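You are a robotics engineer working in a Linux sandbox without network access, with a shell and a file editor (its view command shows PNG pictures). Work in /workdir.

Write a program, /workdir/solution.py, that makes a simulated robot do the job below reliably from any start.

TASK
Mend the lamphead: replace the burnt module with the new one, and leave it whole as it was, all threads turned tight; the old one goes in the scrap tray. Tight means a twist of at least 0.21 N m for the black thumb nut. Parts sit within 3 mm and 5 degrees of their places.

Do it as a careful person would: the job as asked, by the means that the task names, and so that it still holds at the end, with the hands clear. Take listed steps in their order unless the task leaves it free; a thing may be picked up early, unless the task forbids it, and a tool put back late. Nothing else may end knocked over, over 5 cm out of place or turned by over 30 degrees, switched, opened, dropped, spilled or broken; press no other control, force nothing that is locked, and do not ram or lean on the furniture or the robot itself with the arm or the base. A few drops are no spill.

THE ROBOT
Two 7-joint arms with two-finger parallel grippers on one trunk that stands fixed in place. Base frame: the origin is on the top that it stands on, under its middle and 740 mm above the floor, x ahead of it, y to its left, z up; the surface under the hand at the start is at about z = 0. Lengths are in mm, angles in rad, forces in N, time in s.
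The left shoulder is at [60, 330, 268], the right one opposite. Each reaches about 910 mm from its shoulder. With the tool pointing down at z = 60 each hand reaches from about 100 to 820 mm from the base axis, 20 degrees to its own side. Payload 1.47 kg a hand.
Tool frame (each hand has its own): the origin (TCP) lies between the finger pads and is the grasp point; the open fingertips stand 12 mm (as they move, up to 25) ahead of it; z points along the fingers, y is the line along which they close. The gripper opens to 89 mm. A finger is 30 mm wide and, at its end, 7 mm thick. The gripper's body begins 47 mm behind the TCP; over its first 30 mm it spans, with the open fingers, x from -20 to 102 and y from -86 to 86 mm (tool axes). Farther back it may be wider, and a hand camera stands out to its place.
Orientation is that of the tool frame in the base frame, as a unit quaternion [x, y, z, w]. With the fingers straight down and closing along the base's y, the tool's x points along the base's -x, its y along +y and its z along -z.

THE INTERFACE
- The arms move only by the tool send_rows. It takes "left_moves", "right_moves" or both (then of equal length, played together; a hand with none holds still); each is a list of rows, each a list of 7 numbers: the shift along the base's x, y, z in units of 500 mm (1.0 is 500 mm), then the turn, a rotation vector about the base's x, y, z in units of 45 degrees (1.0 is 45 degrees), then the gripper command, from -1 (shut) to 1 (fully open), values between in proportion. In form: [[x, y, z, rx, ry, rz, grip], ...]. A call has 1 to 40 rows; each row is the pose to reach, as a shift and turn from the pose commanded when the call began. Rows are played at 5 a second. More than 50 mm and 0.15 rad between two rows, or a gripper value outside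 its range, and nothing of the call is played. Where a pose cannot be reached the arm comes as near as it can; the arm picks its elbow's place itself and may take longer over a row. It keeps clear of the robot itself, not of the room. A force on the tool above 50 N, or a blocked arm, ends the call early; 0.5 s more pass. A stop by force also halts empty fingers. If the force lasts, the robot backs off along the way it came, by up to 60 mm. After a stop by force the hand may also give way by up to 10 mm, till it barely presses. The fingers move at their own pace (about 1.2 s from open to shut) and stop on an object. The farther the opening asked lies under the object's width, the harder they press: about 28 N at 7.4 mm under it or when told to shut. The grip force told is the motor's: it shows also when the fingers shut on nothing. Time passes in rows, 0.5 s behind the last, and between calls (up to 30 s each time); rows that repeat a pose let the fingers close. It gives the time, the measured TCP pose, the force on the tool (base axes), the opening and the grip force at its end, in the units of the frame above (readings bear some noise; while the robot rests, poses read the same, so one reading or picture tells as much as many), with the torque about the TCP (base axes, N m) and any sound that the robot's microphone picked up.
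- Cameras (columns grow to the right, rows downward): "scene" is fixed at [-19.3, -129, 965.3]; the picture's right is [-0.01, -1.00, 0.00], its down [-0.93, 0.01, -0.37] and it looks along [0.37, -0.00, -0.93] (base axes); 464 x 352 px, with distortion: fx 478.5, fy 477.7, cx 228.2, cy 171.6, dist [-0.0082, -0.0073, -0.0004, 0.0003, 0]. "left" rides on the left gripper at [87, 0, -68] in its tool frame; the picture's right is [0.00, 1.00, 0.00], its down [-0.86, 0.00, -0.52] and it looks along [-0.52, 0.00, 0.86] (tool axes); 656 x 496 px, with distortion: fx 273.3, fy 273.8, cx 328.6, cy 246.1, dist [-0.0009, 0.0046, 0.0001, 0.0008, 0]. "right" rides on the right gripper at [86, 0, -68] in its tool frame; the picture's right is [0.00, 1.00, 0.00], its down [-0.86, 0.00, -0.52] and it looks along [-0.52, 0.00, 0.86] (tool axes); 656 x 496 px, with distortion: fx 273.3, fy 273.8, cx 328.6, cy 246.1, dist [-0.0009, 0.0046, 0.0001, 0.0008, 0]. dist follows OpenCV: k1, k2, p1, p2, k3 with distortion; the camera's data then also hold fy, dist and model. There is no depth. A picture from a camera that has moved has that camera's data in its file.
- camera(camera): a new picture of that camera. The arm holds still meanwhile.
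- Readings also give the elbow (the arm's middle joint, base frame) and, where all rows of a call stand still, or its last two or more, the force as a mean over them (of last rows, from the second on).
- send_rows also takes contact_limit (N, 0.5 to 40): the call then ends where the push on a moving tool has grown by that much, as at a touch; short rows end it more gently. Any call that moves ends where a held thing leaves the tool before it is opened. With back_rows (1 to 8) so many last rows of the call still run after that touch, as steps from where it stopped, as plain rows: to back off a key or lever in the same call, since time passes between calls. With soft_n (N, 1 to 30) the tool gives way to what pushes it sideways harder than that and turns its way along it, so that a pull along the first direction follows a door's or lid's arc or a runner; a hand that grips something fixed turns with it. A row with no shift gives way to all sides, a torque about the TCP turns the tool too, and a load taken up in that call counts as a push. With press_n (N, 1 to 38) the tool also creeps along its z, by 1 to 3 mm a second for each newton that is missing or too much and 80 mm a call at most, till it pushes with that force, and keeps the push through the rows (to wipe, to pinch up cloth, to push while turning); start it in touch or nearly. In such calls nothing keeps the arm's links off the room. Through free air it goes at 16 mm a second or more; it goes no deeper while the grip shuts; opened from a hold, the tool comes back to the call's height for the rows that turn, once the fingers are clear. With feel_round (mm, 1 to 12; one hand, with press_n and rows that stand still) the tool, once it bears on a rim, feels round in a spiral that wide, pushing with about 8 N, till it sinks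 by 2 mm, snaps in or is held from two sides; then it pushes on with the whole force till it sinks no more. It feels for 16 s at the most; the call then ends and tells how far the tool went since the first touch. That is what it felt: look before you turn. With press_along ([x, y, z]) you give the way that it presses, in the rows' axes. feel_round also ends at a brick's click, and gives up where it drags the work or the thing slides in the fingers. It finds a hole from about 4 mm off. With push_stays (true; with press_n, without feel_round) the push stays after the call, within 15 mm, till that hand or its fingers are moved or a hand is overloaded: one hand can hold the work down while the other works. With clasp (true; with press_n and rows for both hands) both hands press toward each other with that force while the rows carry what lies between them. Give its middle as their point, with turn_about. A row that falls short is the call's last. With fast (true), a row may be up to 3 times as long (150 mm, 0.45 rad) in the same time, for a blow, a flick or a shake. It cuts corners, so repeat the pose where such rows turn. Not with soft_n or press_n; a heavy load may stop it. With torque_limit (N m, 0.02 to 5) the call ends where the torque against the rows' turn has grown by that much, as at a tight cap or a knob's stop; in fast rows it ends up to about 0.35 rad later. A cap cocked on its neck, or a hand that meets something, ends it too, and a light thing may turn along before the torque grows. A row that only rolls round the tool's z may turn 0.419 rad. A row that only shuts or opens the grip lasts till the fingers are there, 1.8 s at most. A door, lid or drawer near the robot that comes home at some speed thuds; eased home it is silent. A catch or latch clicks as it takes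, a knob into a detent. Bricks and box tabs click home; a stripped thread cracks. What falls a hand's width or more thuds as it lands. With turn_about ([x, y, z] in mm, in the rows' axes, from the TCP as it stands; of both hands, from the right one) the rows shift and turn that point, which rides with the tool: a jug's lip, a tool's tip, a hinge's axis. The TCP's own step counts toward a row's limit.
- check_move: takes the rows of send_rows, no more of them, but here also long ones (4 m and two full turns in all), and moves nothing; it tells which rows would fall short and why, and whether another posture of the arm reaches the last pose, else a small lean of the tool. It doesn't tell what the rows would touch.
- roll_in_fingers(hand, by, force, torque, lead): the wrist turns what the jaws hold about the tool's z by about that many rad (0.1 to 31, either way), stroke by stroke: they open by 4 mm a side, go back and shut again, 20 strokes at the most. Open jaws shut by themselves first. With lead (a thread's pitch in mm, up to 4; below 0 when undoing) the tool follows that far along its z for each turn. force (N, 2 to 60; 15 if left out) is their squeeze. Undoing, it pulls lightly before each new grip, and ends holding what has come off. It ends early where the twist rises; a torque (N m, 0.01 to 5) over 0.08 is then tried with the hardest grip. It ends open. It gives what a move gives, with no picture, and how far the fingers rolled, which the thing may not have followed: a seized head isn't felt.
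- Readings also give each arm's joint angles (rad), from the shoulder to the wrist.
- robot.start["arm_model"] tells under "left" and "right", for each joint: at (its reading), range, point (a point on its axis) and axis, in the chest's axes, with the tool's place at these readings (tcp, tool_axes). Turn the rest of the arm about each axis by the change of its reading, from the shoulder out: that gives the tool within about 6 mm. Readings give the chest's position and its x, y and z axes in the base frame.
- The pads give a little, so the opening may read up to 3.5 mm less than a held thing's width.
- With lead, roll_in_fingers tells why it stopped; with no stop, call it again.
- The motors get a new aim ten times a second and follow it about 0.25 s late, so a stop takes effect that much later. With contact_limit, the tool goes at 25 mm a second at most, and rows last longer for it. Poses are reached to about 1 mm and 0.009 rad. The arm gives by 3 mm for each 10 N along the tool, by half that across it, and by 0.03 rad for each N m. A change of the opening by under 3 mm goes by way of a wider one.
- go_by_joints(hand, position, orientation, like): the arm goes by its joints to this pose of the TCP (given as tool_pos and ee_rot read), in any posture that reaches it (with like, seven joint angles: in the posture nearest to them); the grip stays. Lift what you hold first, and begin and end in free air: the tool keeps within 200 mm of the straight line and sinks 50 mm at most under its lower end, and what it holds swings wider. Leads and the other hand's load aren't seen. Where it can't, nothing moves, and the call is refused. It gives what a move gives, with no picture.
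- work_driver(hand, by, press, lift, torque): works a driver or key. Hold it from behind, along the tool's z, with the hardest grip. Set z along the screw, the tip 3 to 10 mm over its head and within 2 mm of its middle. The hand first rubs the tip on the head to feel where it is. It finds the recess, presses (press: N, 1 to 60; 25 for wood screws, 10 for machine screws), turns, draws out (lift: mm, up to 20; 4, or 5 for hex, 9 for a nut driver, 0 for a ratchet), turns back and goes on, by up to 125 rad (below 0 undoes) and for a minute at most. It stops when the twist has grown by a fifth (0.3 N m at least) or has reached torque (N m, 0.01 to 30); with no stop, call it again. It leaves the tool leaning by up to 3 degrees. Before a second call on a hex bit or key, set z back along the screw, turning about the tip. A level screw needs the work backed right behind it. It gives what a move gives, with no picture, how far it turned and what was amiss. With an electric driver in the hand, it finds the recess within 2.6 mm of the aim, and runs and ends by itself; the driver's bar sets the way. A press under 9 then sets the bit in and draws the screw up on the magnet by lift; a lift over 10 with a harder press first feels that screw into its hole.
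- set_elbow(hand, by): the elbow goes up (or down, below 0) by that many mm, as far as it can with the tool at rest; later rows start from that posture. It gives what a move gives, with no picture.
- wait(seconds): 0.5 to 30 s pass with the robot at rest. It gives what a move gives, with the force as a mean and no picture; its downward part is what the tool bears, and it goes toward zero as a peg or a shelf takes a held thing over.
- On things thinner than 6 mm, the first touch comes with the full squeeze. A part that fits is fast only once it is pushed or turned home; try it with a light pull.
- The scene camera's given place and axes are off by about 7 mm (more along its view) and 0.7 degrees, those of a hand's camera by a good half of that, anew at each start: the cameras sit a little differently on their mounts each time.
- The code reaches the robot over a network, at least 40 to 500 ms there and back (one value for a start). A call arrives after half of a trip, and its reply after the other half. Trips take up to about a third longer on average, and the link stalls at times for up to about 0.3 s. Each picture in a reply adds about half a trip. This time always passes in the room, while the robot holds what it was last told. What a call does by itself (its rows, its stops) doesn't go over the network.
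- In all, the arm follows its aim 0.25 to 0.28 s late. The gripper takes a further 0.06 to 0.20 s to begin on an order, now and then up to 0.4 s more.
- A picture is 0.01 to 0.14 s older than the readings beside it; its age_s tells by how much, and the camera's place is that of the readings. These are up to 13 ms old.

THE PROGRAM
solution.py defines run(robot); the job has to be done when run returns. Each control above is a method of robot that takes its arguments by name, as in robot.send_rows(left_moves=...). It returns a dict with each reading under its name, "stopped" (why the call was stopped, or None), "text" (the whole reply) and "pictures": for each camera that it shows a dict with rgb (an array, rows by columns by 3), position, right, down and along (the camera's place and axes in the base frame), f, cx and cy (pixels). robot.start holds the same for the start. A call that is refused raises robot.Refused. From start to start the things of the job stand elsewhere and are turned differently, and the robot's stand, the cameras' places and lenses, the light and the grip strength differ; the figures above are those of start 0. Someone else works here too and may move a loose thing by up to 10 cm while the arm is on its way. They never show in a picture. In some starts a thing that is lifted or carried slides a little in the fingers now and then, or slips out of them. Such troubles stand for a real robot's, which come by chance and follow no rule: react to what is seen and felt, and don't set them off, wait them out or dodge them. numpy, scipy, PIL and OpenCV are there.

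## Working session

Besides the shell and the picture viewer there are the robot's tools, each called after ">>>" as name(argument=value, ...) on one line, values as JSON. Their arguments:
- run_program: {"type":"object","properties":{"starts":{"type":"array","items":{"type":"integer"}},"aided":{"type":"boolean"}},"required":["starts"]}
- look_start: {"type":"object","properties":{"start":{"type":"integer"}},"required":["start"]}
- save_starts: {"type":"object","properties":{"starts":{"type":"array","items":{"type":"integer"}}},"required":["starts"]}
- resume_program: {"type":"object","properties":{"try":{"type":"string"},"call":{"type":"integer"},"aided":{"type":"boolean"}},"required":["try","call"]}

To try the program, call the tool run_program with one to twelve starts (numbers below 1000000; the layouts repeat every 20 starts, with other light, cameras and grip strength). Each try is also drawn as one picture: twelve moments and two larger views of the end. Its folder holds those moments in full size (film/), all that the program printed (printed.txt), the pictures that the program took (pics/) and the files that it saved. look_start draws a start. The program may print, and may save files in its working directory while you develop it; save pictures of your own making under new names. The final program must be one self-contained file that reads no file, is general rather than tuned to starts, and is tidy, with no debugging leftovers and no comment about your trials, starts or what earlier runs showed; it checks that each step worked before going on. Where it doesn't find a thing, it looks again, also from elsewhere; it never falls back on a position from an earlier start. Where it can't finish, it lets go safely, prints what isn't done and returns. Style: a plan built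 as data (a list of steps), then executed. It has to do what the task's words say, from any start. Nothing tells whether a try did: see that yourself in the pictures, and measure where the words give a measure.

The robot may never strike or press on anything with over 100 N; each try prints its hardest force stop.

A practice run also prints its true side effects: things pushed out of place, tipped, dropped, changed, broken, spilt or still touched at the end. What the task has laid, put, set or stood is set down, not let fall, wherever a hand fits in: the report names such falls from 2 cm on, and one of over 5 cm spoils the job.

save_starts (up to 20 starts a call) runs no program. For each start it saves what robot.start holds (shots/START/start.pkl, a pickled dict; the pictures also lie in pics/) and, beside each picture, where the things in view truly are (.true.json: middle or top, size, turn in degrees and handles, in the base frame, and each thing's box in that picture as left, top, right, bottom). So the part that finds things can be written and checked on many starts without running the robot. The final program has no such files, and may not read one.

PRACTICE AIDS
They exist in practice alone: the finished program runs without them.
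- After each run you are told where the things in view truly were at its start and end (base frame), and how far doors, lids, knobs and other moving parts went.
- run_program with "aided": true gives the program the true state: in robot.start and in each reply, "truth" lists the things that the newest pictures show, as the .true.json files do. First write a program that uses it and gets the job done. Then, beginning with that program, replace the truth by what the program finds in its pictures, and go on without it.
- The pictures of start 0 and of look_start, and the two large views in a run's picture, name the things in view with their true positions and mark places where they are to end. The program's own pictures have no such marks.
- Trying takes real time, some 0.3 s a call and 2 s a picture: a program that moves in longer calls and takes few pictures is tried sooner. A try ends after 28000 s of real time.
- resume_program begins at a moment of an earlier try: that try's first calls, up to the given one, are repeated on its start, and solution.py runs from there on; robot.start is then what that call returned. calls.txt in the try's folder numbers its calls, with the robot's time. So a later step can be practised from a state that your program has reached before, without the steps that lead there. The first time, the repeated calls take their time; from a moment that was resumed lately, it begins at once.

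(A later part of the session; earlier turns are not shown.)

```bash
cd /workdir && ls runs | tail -5 && ls runs/014_start0 | head -20 && wc -l runs/014_start*/log.txt && cut -c1-230 runs/014_start0/log.txt | head -150
```

```text
013_start8
013_start9
014_start0
014_start2
014_start9
calls.txt
film
film.png
log.txt
pics
printed.txt
solution.py
v001.pkl
v002.pkl
v003.pkl
v004.pkl
v005.pkl
v006.pkl
v007.pkl
v008.pkl
v009.pkl
v010.pkl
v011.pkl
v012.pkl
v013.pkl
   420 runs/014_start0/log.txt
   253 runs/014_start2/log.txt
   567 runs/014_start9/log.txt
  1240 total
[0] ===== find the things on the table
[1] move left (462.5,-14.7,380.0 y0.0 l0.0,0.0) -> None  @(463.3,-14.3,379.2 y-0.0 l0.0,0.0) op88.8 F[-0.2, 0.0, 0.5] j[0.5, 0.2, 0.2, 1.3, -0.0, 1.6, -2.4]
[2] move right (414.3,-490.2,380.0 y0.0 l0.0,0.0) -> None  @(414.0,-491.5,381.1 y-0.0 l0.0,0.0) op88.6 F[-0.1, 0.9, -0.1] j[-1.2, -0.4, 0.6, 1.9, 0.2, 1.6, 2.5]
[2]   no way left (330.0,600.0,380.0 y-90.0 l0.0,0.0) 36 left hand would fall short: row 24, 25, 26, 27, 28, 29, 30, 31, 32, 33, 34, 35, 36 (row 24: the arm would meet the robot's body; short by 6.0 mm and 1.885 rad; another po
[4] move left (463.3,-14.3,379.2 y0.0 l0.0,0.0) -> None  @(463.2,-14.4,379.7 y-0.0 l0.0,0.0) op88.8 F[-0.4, -0.2, -0.2] j[0.5, 0.2, 0.2, 1.3, -0.0, 1.6, -2.4]
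[12] move left (330.0,600.0,380.0 y-90.0 l0.0,0.0) -> None  @(328.8,598.6,381.2 y-90.2 l0.1,-0.1) op88.8 F[0.5, -0.1, 0.0] j[-0.4, -0.3, -0.3, 1.9, -0.1, 1.5, 0.9]
[16] move right (330.0,-600.0,380.0 y90.0 l0.0,0.0) -> None  @(330.5,-599.3,379.0 y89.8 l-0.1,-0.2) op88.6 F[-0.4, -0.1, 0.3] j[-1.0, -0.3, 0.1, 1.9, 0.0, 1.5, 0.7]
[16] look left 1 (328.0,598.1,381.1 y-90.3 l0.2,-0.0)
[19] move left (340.0,330.0,380.0 y-90.0 l0.0,0.0) -> None  @(340.2,331.6,379.1 y-89.8 l0.2,0.1) op88.8 F[0.9, 0.2, -0.5] j[-0.2, -0.7, 0.1, 2.2, 0.1, 1.6, 1.5]
[19] look left 2 (339.2,331.7,379.1 y-89.8 l0.2,0.1)
[23] move left (346.8,100.0,380.0 y180.0 l0.0,0.0) -> None  @(347.2,99.9,380.5 y180.0 l-0.1,-0.1) op88.8 F[-0.7, -0.3, 0.3] j[0.3, -0.4, 0.3, 2.0, 0.1, 1.6, 0.6]
[23] look left 3 (346.1,100.6,380.4 y180.0 l-0.1,-0.0) scrap tray[420.0, 70.0, 15.0]y-90.0t0
[27] move left (307.8,50.0,380.0 y90.0 l0.0,0.0) -> None  @(307.5,49.8,379.1 y89.8 l-0.4,-0.1) op88.8 F[0.1, -0.4, 0.0] j[0.6, -0.4, 0.2, 2.0, 0.1, 1.5, -0.8]
[27] look left 4 (307.4,50.6,378.9 y89.9 l-0.4,-0.1) scrap tray[420.0, 70.0, 15.0]y-90.0t0
[27] look right 5 (330.1,-599.5,378.9 y89.8 l-0.1,-0.1)
[27]   no way left (330.0,600.0,380.0 y-90.0 l0.0,0.0) 26 left hand would fall short: row 25, 26 (row 25: the arm would meet the robot's body; short by 4.0 mm and 1.169 rad; another posture of the arm reaches the last pose)
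[28] move left (307.5,49.8,379.1 y89.8 l-0.4,-0.1) -> None  @(307.5,49.8,379.1 y89.8 l-0.4,-0.1) op88.8 F[-0.9, 0.0, 0.2] j[0.6, -0.4, 0.2, 2.0, 0.1, 1.5, -0.8]
[35] move left (330.0,600.0,380.0 y-90.0 l0.0,0.0) -> None  @(331.5,599.6,381.3 y-90.0 l0.2,0.2) op88.8 F[-1.2, -0.2, 0.0] j[-0.4, -0.3, -0.3, 1.9, -0.1, 1.5, 0.9]
[38] move right (346.8,-330.0,380.0 y90.0 l0.0,0.0) -> None  @(345.7,-329.9,380.4 y90.1 l0.0,0.2) op88.6 F[0.3, -0.6, -0.2] j[-0.8, -0.8, 0.5, 2.1, 0.3, 1.7, 1.2]
[38] look right 6 (345.4,-330.1,380.2 y90.1 l-0.1,0.2) module[430.0, -311.0, 6.0]y-161.0t0 black thumb nut[300.0, -280.0, 99.0]y-90.0t0
[42] move right (361.0,-100.0,380.0 y-180.0 l0.0,0.0) -> None  @(361.9,-100.5,381.0 y-179.7 l0.2,-0.1) op88.6 F[0.4, 0.3, 0.0] j[-0.4, -0.5, 0.7, 1.9, 0.3, 1.6, 0.3]
[42] look right 7 (361.9,-101.2,380.8 y-179.7 l0.2,0.0) reflector block[300.0, -200.0, 64.0]y-90.0t0 lens plate[300.0, -200.0, 77.0]y-90.0t0 lamp hood[300.0, -200.0, 84.0]y-90.0t0 black thumb nut[300.0, -120.0, 99.0]y-90.0t0
[46] move right (316.2,-50.0,380.0 y-90.0 l0.0,0.0) -> None  @(316.3,-48.9,379.0 y-90.3 l0.1,0.2) op88.6 F[0.8, 0.4, -0.6] j[0.1, -0.4, 0.6, 1.9, 0.2, 1.6, -1.0]
[46] look right 8 (316.8,-48.9,378.8 y-90.3 l0.1,0.3) black thumb nut[300.0, -120.0, 99.0]y-90.0t0
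[46] find_leaflet . . -> [(627.9,-263.4,0.0 y-92.0 l0.0,0.0) 0.94] 
[46] search . purple (350.0,0.0,79.0 y-90.0 l0.0,0.0) 620 None -> [(302.0,-201.0,79.0 y-90.0 l0.0,0.0) 0.64] 
[46] search . red (350.0,0.0,0.0 y-90.0 l0.0,0.0) 620 . -> [(422.0,75.0,0.0 y-87.4 l0.0,0.0) 0.80] 
[46] search . white (350.0,0.0,0.0 y-90.0 l0.0,0.0) 620 . -> [(430.4,-315.6,0.0 y-82.1 l0.0,0.0) 0.75] 
[46] ===== measure the lamphead
[68] move right (302.0,-201.0,200.0 y0.0 l0.0,0.0) -> None  @(302.3,-202.3,198.1 y0.3 l-0.1,-0.2) op88.6 F[-0.5, -1.0, -0.2] j[0.4, -0.7, 0.1, 2.7, 0.1, 1.1, -2.7]
[68] look right 9 (302.3,-202.1,197.9 y0.3 l-0.0,-0.2) reflector block[300.0, -200.0, 64.0]y-90.0t0 lens plate[300.0, -200.0, 77.0]y-90.0t0 lamp hood[300.0, -200.0, 84.0]y-90.0t0 black thumb nut[300.0, -120.0, 99.0]y-90.0t0 black 
[71] move right (302.0,-201.0,200.0 y-45.0 l0.0,0.0) -> None  @(301.8,-200.1,200.7 y-45.0 l-0.1,0.1) op88.6 F[-0.4, 0.2, -0.1] j[0.2, -0.7, 0.3, 2.7, 0.2, 1.1, -2.0]
[71] look right 10 (302.1,-200.1,200.6 y-45.0 l-0.2,0.1) reflector block[300.0, -200.0, 64.0]y-90.0t0 lens plate[300.0, -200.0, 77.0]y-90.0t0 lamp hood[300.0, -200.0, 84.0]y-90.0t0 black thumb nut[300.0, -120.0, 99.0]y-90.0t0 blac
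[74] move right (302.0,-201.0,200.0 y-90.0 l0.0,0.0) -> None  @(302.2,-201.5,200.6 y-90.3 l0.0,0.0) op88.6 F[0.2, 0.9, -0.1] j[0.0, -0.7, 0.4, 2.7, 0.3, 1.2, -1.4]
[74] look right 11 (302.3,-201.3,200.2 y-90.3 l0.0,0.0) reflector block[300.0, -200.0, 64.0]y-90.0t0 lens plate[300.0, -200.0, 77.0]y-90.0t0 lamp hood[300.0, -200.0, 84.0]y-90.0t0 black thumb nut[300.0, -120.0, 99.0]y-90.0t0 black
[77] move right (302.0,-201.0,200.0 y-135.0 l0.0,0.0) -> None  @(301.7,-200.3,200.6 y-134.7 l0.1,-0.0) op88.6 F[-0.6, 0.9, -0.4] j[-0.2, -0.8, 0.6, 2.7, 0.4, 1.2, -0.7]
[77] look right 12 (302.1,-200.7,200.4 y-134.7 l0.1,0.0) reflector block[300.0, -200.0, 64.0]y-90.0t0 lens plate[300.0, -200.0, 77.0]y-90.0t0 lamp hood[300.0, -200.0, 84.0]y-90.0t0 black thumb nut[300.0, -120.0, 99.0]y-90.0t0 blac
[80] move right (302.0,-201.0,200.0 y-180.0 l0.0,0.0) -> None  @(302.7,-201.8,199.5 y179.9 l-0.0,0.1) op88.6 F[0.4, -0.3, 0.2] j[-0.4, -0.9, 0.7, 2.7, 0.6, 1.3, -0.0]
[80] look right 13 (302.8,-202.1,199.1 y179.9 l0.0,0.2) reflector block[300.0, -200.0, 64.0]y-90.0t0 lens plate[300.0, -200.0, 77.0]y-90.0t0 lamp hood[300.0, -200.0, 84.0]y-90.0t0 black thumb nut[300.0, -120.0, 99.0]y-90.0t0 black
[82] move right (302.0,-201.0,200.0 y135.0 l0.0,0.0) -> None  @(301.6,-200.9,200.2 y135.1 l0.0,0.3) op88.6 F[-0.9, 1.5, 0.8] j[-0.5, -1.0, 0.8, 2.7, 0.7, 1.4, 0.6]
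[82] look right 14 (301.4,-201.2,200.1 y135.1 l-0.0,0.3) reflector block[300.0, -200.0, 64.0]y-90.0t0 lens plate[300.0, -200.0, 77.0]y-90.0t0 lamp hood[300.0, -200.0, 84.0]y-90.0t0 black thumb nut[300.0, -120.0, 99.0]y-90.0t0 blac
[85] move right (302.0,-201.0,200.0 y90.0 l0.0,0.0) -> None  @(301.5,-200.5,199.9 y90.1 l-0.2,-0.4) op88.6 F[-0.6, 0.0, -1.0] j[-0.7, -1.2, 0.9, 2.6, 0.8, 1.5, 1.3]
[85] look right 15 (301.1,-200.6,199.7 y90.1 l-0.2,-0.4) reflector block[300.0, -200.0, 64.0]y-90.0t0 lens plate[300.0, -200.0, 77.0]y-90.0t0 lamp hood[300.0, -200.0, 84.0]y-90.0t0 black thumb nut[300.0, -120.0, 99.0]y-90.0t0 blac
[85] refine . purple (302.0,-201.0,79.0 y-90.0 l0.0,0.0) . 16 True -> [(300.0,-200.1,79.0 y-90.1 l0.0,0.0) 0.80] 
[87] move right (300.0,-200.1,112.0 y89.9 l0.0,0.0) -> None  @(299.6,-200.7,112.0 y90.2 l0.2,0.1) op88.6 F[-0.3, 0.8, 0.6] j[-0.6, -1.2, 1.2, 2.8, 1.0, 1.3, 1.3]
[87] look right 16 (299.2,-201.2,111.7 y90.2 l0.2,0.2) reflector block[300.0, -200.0, 64.0]y-90.0t0 lens plate[300.0, -200.0, 77.0]y-90.0t0 lamp hood[300.0, -200.0, 84.0]y-90.0t0 black thumb nut[300.0, -120.0, 99.0]y-90.0t0 black 
[91] move right (300.0,-200.1,150.0 y179.9 l0.0,0.0) -> None  @(301.1,-199.9,150.1 y179.3 l-0.3,-0.0) op88.6 F[-0.2, 0.0, -0.6] j[-0.4, -0.9, 0.9, 2.8, 0.7, 1.2, -0.1]
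[91] look right 17 (301.0,-200.1,149.7 y179.3 l-0.3,0.1) reflector block[300.0, -200.0, 64.0]y-90.0t0 lens plate[300.0, -200.0, 77.0]y-90.0t0 lamp hood[300.0, -200.0, 84.0]y-90.0t0 black thumb nut[300.0, -120.0, 99.0]y-90.0t0 blac
[95] move right (300.0,-200.1,112.0 y-90.1 l0.0,0.0) -> None  @(299.8,-199.7,111.7 y-89.6 l0.2,0.1) op88.6 F[-0.7, 0.5, -0.7] j[-0.1, -0.6, 0.7, 2.9, 0.5, 0.9, -1.5]
[95] look right 18 (300.3,-199.7,111.5 y-89.6 l0.3,0.2) reflector block[300.0, -200.0, 64.0]y-90.0t0 lens plate[300.0, -200.0, 77.0]y-90.0t0 lamp hood[300.0, -200.0, 84.0]y-90.0t0 black thumb nut[300.0, -120.0, 99.0]y-90.0t0 black
[98] move right (300.0,-200.1,150.0 y-0.1 l0.0,0.0) -> None  @(299.6,-199.6,150.3 y-0.6 l0.2,0.1) op88.6 F[-0.2, -0.9, 0.0] j[0.2, -0.6, 0.3, 2.8, 0.2, 1.0, -2.8]
[98] look right 19 (299.7,-199.5,149.7 y-0.5 l0.2,0.1) reflector block[300.0, -200.0, 64.0]y-90.0t0 lens plate[300.0, -200.0, 77.0]y-90.0t0 lamp hood[300.0, -200.0, 84.0]y-90.0t0 black thumb nut[300.0, -120.0, 99.0]y-90.0t0 black 
[98] refine . purple (300.0,-200.1,79.0 y-90.1 l0.0,0.0) . 16 True -> [(300.0,-200.2,79.0 y-89.9 l0.0,0.0) 0.80] 
[98] camera [-2.132   2.132   1.5113 -0.0056  0.0044 -0.0053] (300.0,-200.2,0.0 y-89.9 l0.0,0.0)
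[98] ===== unscrew the first nut
[105] move right (299.9,-120.2,137.5 y-138.8 l0.0,0.0) -> None  @(299.9,-120.8,137.0 y-138.7 l-0.1,-0.2) op46.4 F[0.3, -0.4, -0.5] j[-0.3, -0.7, 1.0, 2.7, 0.7, 1.0, -0.5]
[106] move right (299.9,-120.2,137.5 y-138.8 l0.0,-0.0) -> None  @(300.1,-120.0,137.2 y-138.7 l-0.1,-0.2) op46.4 F[-0.1, 0.6, -0.4] j[-0.3, -0.7, 1.0, 2.7, 0.7, 1.0, -0.5]
[108] move right (299.9,-120.2,117.5 y-138.8 l0.0,0.0) -> None  @(300.3,-119.9,118.8 y-138.7 l-0.2,0.5) op46.4 F[0.1, 0.0, -0.1] j[-0.3, -0.6, 1.0, 2.7, 0.7, 0.9, -0.6]
[173] roll right -31 -> [15.18 ]  @(299.5,-120.1,120.9 y11.7 l0.2,0.4) op43.9 F[0.3, 0.1, 0.3] j[0.7, -0.3, 0.0, 2.7, 0.0, 0.8, -2.6]
[247] roll right -31 -> [15.88 ]  @(299.7,-119.8,124.0 y22.0 l-0.7,-0.2) op43.9 F[0.2, -0.2, -0.4] j[0.8, -0.4, -0.1, 2.7, -0.1, 0.8, -2.7]
[292] roll right -31 -> [9.43 it has come off its thread and is still held]  @(299.5,-119.5,129.9 y22.0 l-0.6,-0.2) op28.7 F[-0.2, -0.1, -0.4] j[0.9, -0.4, -0.1, 2.7, -0.1, 0.8, -2.7] STOP it has come off its thread and is still h
[294] move right (299.5,-119.5,145.9 y22.0 l-0.6,-0.2) -> None  @(299.6,-119.8,145.7 y22.0 l-0.6,-0.2) op28.7 F[-0.8, -0.3, -1.0] j[0.9, -0.4, -0.1, 2.7, -0.1, 0.9, -2.7]
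[300] move right (299.6,-119.8,147.5 y-138.7 l0.0,0.0) -> None  @(299.7,-119.9,147.6 y-138.4 l-0.1,-0.2) op28.7 F[-0.4, 0.6, -0.5] j[0.4, -0.4, 0.3, 2.7, 0.2, 0.9, -0.1]
[301] raise_elbow right -> None  @(299.7,-119.9,147.5 y-138.4 l-0.1,-0.2) op28.7 F[0.9, -0.3, -1.2] j[0.4, -0.4, 0.3, 2.7, 0.2, 0.9, -0.1]
[304] move right (440.0,-200.0,63.5 y-150.0 l0.0,0.0) -> None  @(438.6,-200.2,64.5 y-150.0 l0.3,0.3) op28.7 F[0.6, -0.1, -0.1] j[0.2, 0.1, 0.2, 2.5, -0.0, 0.6, -0.2]
[307] move right (440.0,-200.0,21.5 y-150.0 l0.0,0.0) -> stopped in row 11 (right hand): the force on the tool changed by as much as was asked; the commanded pose now lies on the row's line, as far along as the tool got  @(440.0,-
[308] set_fingers right 44 -> None  @(440.1,-199.5,27.4 y-150.0 l0.1,-0.1) op44.1 F[0.7, -0.3, -0.3] j[0.2, 0.2, 0.2, 2.5, -0.1, 0.5, -0.1]
[310] move right (440.1,-199.5,79.4 y-150.0 l0.1,-0.1) -> None  @(439.1,-198.6,80.2 y-150.0 l0.1,-0.1) op44.1 F[-0.4, -0.6, 0.7] j[0.2, 0.0, 0.2, 2.5, -0.0, 0.6, -0.2]
[310] look right 20 (439.3,-199.1,80.1 y-150.0 l0.1,-0.0) module[430.0, -311.0, 6.0]y-161.0t0 black thumb nut[440.0, -199.0, 9.0]y-105.0t0
[310] search [view20] dark (440.0,-199.6,0.0 y-150.0 l0.0,0.0) 60 . -> [(440.7,-198.8,0.0 y-150.0 l0.0,0.0) 0.90] 
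[310] refine [view20] dark (440.7,-198.8,0.0 y-150.0 l0.0,0.0) . 10 False -> [(440.3,-199.6,-0.0 y-150.0 l-0.0,0.0) 1.00] 
[310] sight . first nut view20 60 -> True 
[310] ===== unscrew the second nut
[313] move right (300.2,-280.2,147.2 y-168.3 l0.0,0.0) -> None  @(302.8,-281.2,148.0 y-168.5 l-0.3,0.4) op45.6 F[-0.2, 0.3, 0.8] j[0.1, -0.7, 0.1, 2.9, 0.1, 1.0, -0.1]
[314] move right (300.2,-280.2,137.5 y-168.3 l-0.0,0.0) -> None  @(299.6,-279.7,137.4 y-168.4 l0.1,-0.2) op45.6 F[-0.9, 0.7, 0.6] j[0.1, -0.7, 0.1, 2.9, 0.1, 0.9, -0.1]
[315] move right (300.1,-280.1,137.5 y-168.3 l0.0,-0.0) -> None  @(300.7,-281.1,137.7 y-168.4 l0.1,-0.2) op45.6 F[0.5, 0.0, 0.1] j[0.1, -0.7, 0.1, 2.9, 0.1, 0.9, -0.1]
[316] move right (300.3,-280.4,137.5 y-168.3 l0.0,-0.0) -> None  @(299.6,-279.8,137.6 y-168.1 l-0.1,0.2) op45.6 F[0.0, 0.8, 0.8] j[0.1, -0.7, 0.1, 2.9, 0.1, 0.9, -0.1]
[317] move right (300.0,-280.1,137.5 y-168.2 l-0.0,0.1) -> None  @(299.7,-279.8,137.6 y-168.1 l-0.1,0.2) op45.6 F[-0.3, 0.4, -0.4] j[0.1, -0.7, 0.1, 2.9, 0.1, 0.9, -0.1]
[318] move right (300.0,-280.1,137.5 y-168.2 l-0.0,0.1) -> None  @(299.7,-279.9,136.5 y-168.6 l-0.1,-0.3) op45.6 F[-0.4, -1.1, -0.3] j[0.1, -0.7, 0.1, 2.9, 0.1, 0.9, -0.1]
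[319] move right (300.0,-280.1,137.1 y-168.4 l-0.1,-0.1) -> None  @(299.9,-281.4,137.5 y-168.1 l-0.1,-0.3) op45.6 F[-0.2, 0.6, 0.1] j[0.1, -0.7, 0.1, 2.9, 0.1, 0.9, -0.1]
[320] move right (300.2,-280.2,117.5 y-168.3 l0.0,0.0) -> None  @(301.2,-279.0,117.0 y-168.1 l-0.1,0.2) op45.6 F[-0.1, -1.2, -0.4] j[0.1, -0.7, 0.1, 3.0, 0.1, 0.8, -0.1]
[386] roll right -31 -> [16.23 ]  @(300.0,-280.1,121.4 y42.7 l-0.0,-0.1) op43.9 F[-0.4, -1.4, -1.0] j[1.0, -1.0, -0.9, 2.9, -0.8, 1.1, -3.1]
[459] roll right -31 -> [15.71 ]  @(299.3,-280.8,123.2 y42.6 l0.6,-0.2) op43.9 F[0.7, -0.3, 0.0] j[1.0, -1.0, -0.9, 2.9, -0.8, 1.2, -3.1]
[490] roll right -31 -> [6.28 it has come off its thread and is still held]  @(300.9,-280.1,129.2 y42.8 l0.3,0.1) op28.6 F[-0.2, -0.1, -0.7] j[1.1, -1.1, -0.9, 2.9, -0.8, 1.2, -3.0] STOP it has come off its thread and is still hel
[492] move right (300.9,-280.1,145.2 y42.8 l0.3,0.1) -> None  @(300.3,-280.4,146.1 y42.8 l0.3,0.1) op28.6 F[0.1, 0.8, -0.7] j[1.2, -1.1, -0.9, 2.8, -0.8, 1.3, -3.0]
[492]   no way right (300.3,-280.4,147.5 y-168.3 l0.0,0.0) 30 right hand would fall short: row 25, 26, 27, 28, 29, 30 (row 25: joint 2, 7 at its end (1 is at the shoulder); short by 2.0 mm and 2.583 rad; another posture of the arm
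[492]   no way right (300.3,-280.4,147.5 y-168.3 l0.0,0.0) 30 right hand would fall short: row 25, 26, 27, 28, 29, 30 (row 25: joint 2, 7 at its end (1 is at the shoulder); short by 3.0 mm and 2.635 rad; another posture of the arm
[492]   no way right (300.3,-280.4,147.5 y-168.3 l0.0,0.0) 30 right hand would fall short: row 25, 26, 27, 28, 29, 30 (row 25: joint 2, 7 at its end (1 is at the shoulder); short by 6.0 mm and 2.688 rad; another posture of the arm
[493] raise_elbow right -> None  @(300.2,-280.9,145.6 y42.8 l0.3,0.1) op28.6 F[0.8, -0.5, -0.5] j[1.1, -1.0, -0.8, 2.8, -0.7, 1.3, -3.1]
[493]   no way right (440.0,-100.0,27.5 y-150.0 l0.0,-0.0) 28 right hand would fall short: row 25, 26, 27, 28 (row 25: joint 7 at its end (1 is at the shoulder); short by 5.0 mm and 2.461 rad; another posture of the arm reaches th
[493]   no way right (440.0,-100.0,27.5 y-150.0 l0.0,-0.0) 28 right hand would fall short: row 25, 26, 27, 28 (row 25: joint 7 at its end (1 is at the shoulder); short by 3.0 mm and 2.478 rad; another posture of the arm reaches th
[493]   no way right (440.0,-100.0,27.5 y-150.0 l0.0,-0.0) 28 right hand would fall short: row 25, 26, 27, 28 (row 25: joint 7 at its end (1 is at the shoulder); short by 9.0 mm and 2.496 rad; another posture of the arm reaches th
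[493]   no way right (400.0,-140.0,27.5 y-150.0 l0.0,-0.0) 28 right hand would fall short: row 25, 26, 27, 28 (row 25: joint 7 at its end (1 is at the shoulder); short by 5.0 mm and 2.443 rad; another posture of the arm reaches th
[493]   no way right (400.0,-140.0,27.5 y-150.0 l0.0,-0.0) 28 right hand would fall short: row 25, 26, 27, 28 (row 25: joint 7 at its end (1 is at the shoulder); short by 3.0 mm and 2.461 rad; another posture of the arm reaches th
[493]   no way right (400.0,-140.0,27.5 y-150.0 l0.0,-0.0) 28 right hand would fall short: row 25, 26, 27, 28 (row 25: joint 7 at its end (1 is at the shoulder); short by 6.0 mm and 2.496 rad; another posture of the arm reaches th
[500] move right (260.0,20.0,63.5 y-120.0 l0.0,0.0) -> None  @(260.9,21.0,63.7 y-119.7 l-0.0,-0.3) op28.6 F[0.4, 0.3, 0.5] j[1.2, 0.1, -0.2, 2.5, 0.0, 0.6, -0.0]
[503] move right (260.0,20.0,21.5 y-120.0 l0.0,-0.0) -> stopped in row 12 (right hand): the force on the tool changed by as much as was asked; the commanded pose now lies on the row's line, as far along as the tool got  @(260.3,20
[504] set_fingers right 44 -> None  @(260.3,20.2,26.9 y-120.2 l-0.1,0.2) op44.0 F[-0.2, 0.3, -0.5] j[1.2, 0.2, -0.2, 2.5, 0.1, 0.5, -0.1]
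[506] move right (260.3,20.2,78.9 y-120.2 l-0.1,0.2) -> None  @(260.1,18.9,78.5 y-120.2 l-0.2,0.3) op44.0 F[-0.6, -0.2, 0.9] j[1.2, 0.0, -0.2, 2.5, 0.0, 0.6, -0.0]
[506] look right 21 (260.3,18.7,78.1 y-120.1 l-0.2,0.3) black thumb nut[261.0, 21.0, 9.0]y135.0t0
[506] search [view21] dark (260.3,20.3,0.0 y-120.2 l0.0,0.0) 60 . -> [(261.1,21.1,0.0 y-120.2 l0.0,0.0) 0.93] 
[506] refine [view21] dark (261.1,21.1,0.0 y-120.2 l0.0,0.0) . 10 False -> [(260.4,21.0,-0.0 y-120.2 l-0.0,0.0) 1.00] 
[506] sight . second nut view21 60 -> True 
[506] ===== take the hood off
[510] move right (300.0,-200.2,124.3 y-89.9 l0.0,0.0) -> None  @(299.5,-198.9,124.6 y-90.0 l-0.2,-0.1) op72.0 F[-1.2, -0.2, -0.2] j[0.9, -0.6, -0.5, 2.8, -0.3, 0.9, -0.8]
[511] move right (300.0,-200.2,122.0 y-89.9 l-0.0,-0.0) -> None  @(300.6,-199.7,123.0 y-90.0 l0.2,-0.1) op72.0 F[-0.7, 0.6, 0.4] j[0.9, -0.6, -0.5, 2.9, -0.4, 0.9, -0.8]
[512] move right (300.1,-200.1,122.2 y-89.9 l0.0,-0.0) -> None  @(300.5,-199.7,121.9 y-90.0 l0.2,-0.1) op72.0 F[-0.5, -0.5, -0.8] j[0.9, -0.6, -0.5, 2.9, -0.4, 0.9, -0.8]
[513] move right (300.1,-200.1,122.0 y-89.9 l0.0,-0.0) -> None  @(299.6,-200.9,120.6 y-89.5 l-0.2,-0.1) op72.0 F[0.5, -0.4, -0.1] j[0.9, -0.6, -0.5, 2.9, -0.3, 0.9, -0.8]
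[514] move right (299.9,-200.4,121.6 y-89.8 l-0.1,-0.0) -> None  @(299.9,-200.3,121.7 y-90.0 l-0.2,0.4) op72.0 F[-0.7, -0.4, -0.3] j[0.9, -0.6, -0.5, 2.9, -0.3, 0.9, -0.8]
[516] move right (300.0,-200.2,102.0 y-89.9 l0.0,0.0) -> None  @(299.4,-200.4,103.1 y-90.0 l0.3,-0.2) op72.0 F[-0.1, -0.1, -0.2] j[0.9, -0.5, -0.5, 2.9, -0.4, 0.8, -0.8]
[517] set_fingers right 0 -> None  @(299.5,-200.4,103.3 y-90.0 l0.4,-0.1) op56.0 F[0.2, 0.3, -0.1] j[0.9, -0.5, -0.5, 2.9, -0.4, 0.8, -0.8]
[520] move right (299.5,-200.4,136.3 y-90.0 l0.4,-0.1) -> None  @(301.0,-199.3,136.4 y-90.0 l0.4,-0.1) op56.0 F[0.3, 0.6, -0.5] j[0.9, -0.6, -0.4, 2.8, -0.3, 0.9, -0.8]
[524] move right (339.9,-479.7,60.3 y150.0 l0.4,-0.1) -> None  @(339.5,-480.6,61.1 y150.2 l0.4,-0.1) op56.0 F[-0.5, -0.6, -1.5] j[0.2, -0.2, -0.7, 2.8, -0.3, 0.5, 0.2]
[524] look right 22 (339.6,-481.2,60.6 y150.3 l0.4,-0.0) lamp hood[340.0, -481.0, 42.0]y150.0t0
[524] refine [view22] purple (339.8,-481.5,36.3 y150.3 l0.0,0.0) . -> [(340.1,-481.2,36.3 y150.3 l-0.0,-0.0) 1.00] 
[524] check_hold . right -> 0.61  hold(-0.4,-0.4,-24.2 y0.0 l-0.5,0.0)
[527] move right (339.6,-480.0,18.2 y150.0 l0.5,-0.0) -> stopped in row 11 (right hand): the force on the tool changed by as much as was asked; the commanded pose now lies on the row's line, as far along as the tool got  @(339.7,-
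[529] set_fingers right 70 -> None  @(338.7,-481.0,24.3 y150.3 l0.4,-0.1) op70.5 F[0.3, 0.8, 1.0] j[0.3, -0.0, -0.8, 2.8, -0.1, 0.4, 0.1]
[530] move right (338.7,-481.0,76.3 y150.3 l0.4,-0.1) -> None  @(338.7,-481.0,77.4 y150.2 l0.4,-0.0) op70.5 F[-0.6, -0.5, -0.6] j[0.2, -0.3, -0.7, 2.8, -0.3, 0.6, 0.3]
[530] look right 23 (338.4,-481.6,77.0 y150.3 l0.4,0.0) lamp hood[339.0, -481.0, 6.0]y150.0t0
[530] search [view23] purple (340.1,-480.9,0.0 y150.4 l0.0,0.0) 60 . -> [(338.1,-480.9,0.0 y150.4 l0.0,0.0) 0.95] 
[530] refine [view23] purple (338.1,-480.9,0.0 y150.4 l0.0,0.0) . 10 False -> [(339.0,-481.4,-0.0 y150.4 l0.0,0.0) 1.00] 
[530] sight . hood view23 60 -> True 
[530] ===== take the lens plate off
[535] move right (300.0,-200.2,113.8 y-89.9 l0.0,0.0) -> None  @(301.2,-199.8,112.9 y-90.3 l0.0,-0.2) op66.5 F[-0.1, 0.3, -0.3] j[0.9, -0.6, -0.5, 2.9, -0.4, 0.8, -0.8]
[536] move right (300.0,-200.2,113.8 y-89.9 l-0.0,0.0) -> None  @(299.4,-199.9,114.5 y-89.9 l0.0,0.0) op66.5 F[-0.4, -0.1, -0.1] j[0.9, -0.6, -0.5, 2.9, -0.4, 0.8, -0.8]
[537] move right (299.9,-200.1,113.9 y-89.9 l0.0,0.0) -> None  @(300.6,-200.0,113.4 y-89.9 l-0.0,-0.2) op66.5 F[-0.7, -0.2, -0.3] j[0.9, -0.6, -0.5, 2.9, -0.4, 0.8, -0.8]
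[539] move right (300.0,-200.2,93.8 y-89.9 l0.0,0.0) -> None  @(300.5,-200.8,94.3 y-89.8 l-0.1,0.4) op66.5 F[0.0, -0.2, 0.4] j[0.9, -0.5, -0.5, 2.9, -0.4, 0.7, -0.8]
[541] set_fingers right 0 -> None  @(300.3,-201.0,94.2 y-89.8 l-0.2,0.4) op49.9 F[0.4, 0.4, 0.2] j[0.9, -0.5, -0.5, 2.9, -0.4, 0.7, -0.8]
[544] move right (300.3,-201.0,136.2 y-89.8 l-0.2,0.4) -> None  @(299.8,-201.0,136.3 y-89.8 l-0.1,0.4) op49.9 F[0.3, -0.2, -1.3] j[0.9, -0.6, -0.5, 2.8, -0.3, 0.9, -0.8]
[548] move right (199.7,159.2,60.2 y-120.0 l-0.2,0.4) -> None  @(198.2,160.5,58.5 y-119.8 l-0.3,0.3) op49.9 F[-0.7, 0.2, -0.9] j[1.4, 0.4, -0.1, 2.1, 0.1, 0.7, 0.2]
[548] look right 24 (198.5,160.1,58.4 y-119.8 l-0.3,0.4) lens plate[198.0, 161.0, 37.0]y-120.0t0
[548] refine [view24] glass (198.8,160.9,34.2 y-119.8 l-0.1,-0.0) . -> [(198.3,161.1,30.5 y-119.8 l-0.3,-0.3) 1.00] 
[548] check_hold . right -> 4.32  hold(-0.7,-0.5,-27.9 y0.0 l0.1,-0.7)
[549] move right (199.9,158.9,58.5 y-120.0 l-0.1,0.7) -> None  @(200.0,158.4,59.2 y-119.7 l0.1,0.6) op49.9 F[-0.9, 0.2, -1.0] j[1.4, 0.4, -0.1, 2.1, 0.0, 0.7, 0.2]
[552] move right (199.9,158.9,21.9 y-120.0 l-0.1,0.7) -> stopped in row 11 (right hand): the force on the tool changed by as much as was asked; the commanded pose now lies on the row's line, as far along as the tool got  @(200.7,1
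[554] set_fingers right 64 -> None  @(200.7,159.6,28.2 y-120.3 l-0.0,0.7) op64.6 F[0.2, 0.1, -0.4] j[1.4, 0.4, -0.1, 2.1, 0.0, 0.6, 0.2]
[555] move right (200.7,159.6,80.2 y-120.3 l-0.0,0.7) -> None  @(201.6,157.9,80.6 y-120.3 l-0.0,0.7) op64.6 F[0.1, 0.7, 0.0] j[1.4, 0.3, -0.1, 2.1, 0.0, 0.7, 0.2]
[555] look right 25 (202.0,157.5,80.2 y-120.3 l0.1,0.7) lens plate[201.0, 161.0, 7.0]y-120.0t0
[555] search [view25] glass (200.8,160.6,0.0 y-120.2 l0.0,0.0) 60 . -> [(201.5,159.3,0.0 y-120.6 l0.0,0.0) 0.98] 
[555] refine [view25] glass (201.5,159.3,0.0 y-120.6 l0.0,0.0) . 10 False -> [(201.5,160.6,-0.0 y-120.2 l-0.0,0.0) 1.00] 
[555] sight . lens plate view25 60 -> True 
[555] ===== take the reflector off
[560] move right (300.0,-200.2,106.0 y-89.9 l0.0,0.0) -> None  @(298.3,-200.7,104.7 y-89.9 l0.1,-0.2) op60.4 F[-0.4, 0.1, 1.0] j[0.9, -0.5, -0.5, 2.9, -0.3, 0.8, -0.8]
[561] move right (300.0,-200.2,103.0 y-89.9 l0.0,-0.0) -> None  @(300.1,-199.9,103.7 y-89.9 l0.1,0.2) op60.4 F[1.0, -0.2, 0.4] j[0.9, -0.5, -0.5, 2.9, -0.3, 0.8, -0.8]
[563] move right (300.0,-200.2,83.0 y-89.9 l0.0,0.0) -> None  @(301.0,-198.1,83.5 y-90.0 l-0.0,-0.2) op60.4 F[-0.4, 0.1, 0.3] j[0.9, -0.5, -0.5, 2.9, -0.3, 0.7, -0.8]
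[565] set_fingers right 0 -> None  @(300.8,-198.2,83.5 y-89.9 l-0.1,-0.1) op44.0 F[0.6, 0.3, 0.9] j[0.9, -0.5, -0.5, 2.9, -0.3, 0.7, -0.8]
[568] move right (300.8,-198.2,137.5 y-89.9 l-0.1,-0.1) -> None  @(301.2,-198.0,137.2 y-89.9 l-0.1,-0.1) op44.0 F[-0.1, 0.6, -2.3] j[0.9, -0.6, -0.5, 2.8, -0.3, 0.9, -0.8]
[573] move right (261.7,-601.0,61.5 y150.0 l-0.1,-0.1) -> None  @(260.7,-602.1,61.2 y150.3 l0.1,-0.2) op44.0 F[0.5, 0.4, -2.2] j[0.1, -0.2, -1.1, 2.7, -0.3, 0.6, -0.2]
[573] look right 26 (260.6,-602.5,60.8 y150.3 l-0.0,-0.1) reflector block[259.0, -601.0, 39.0]y150.0t1
```

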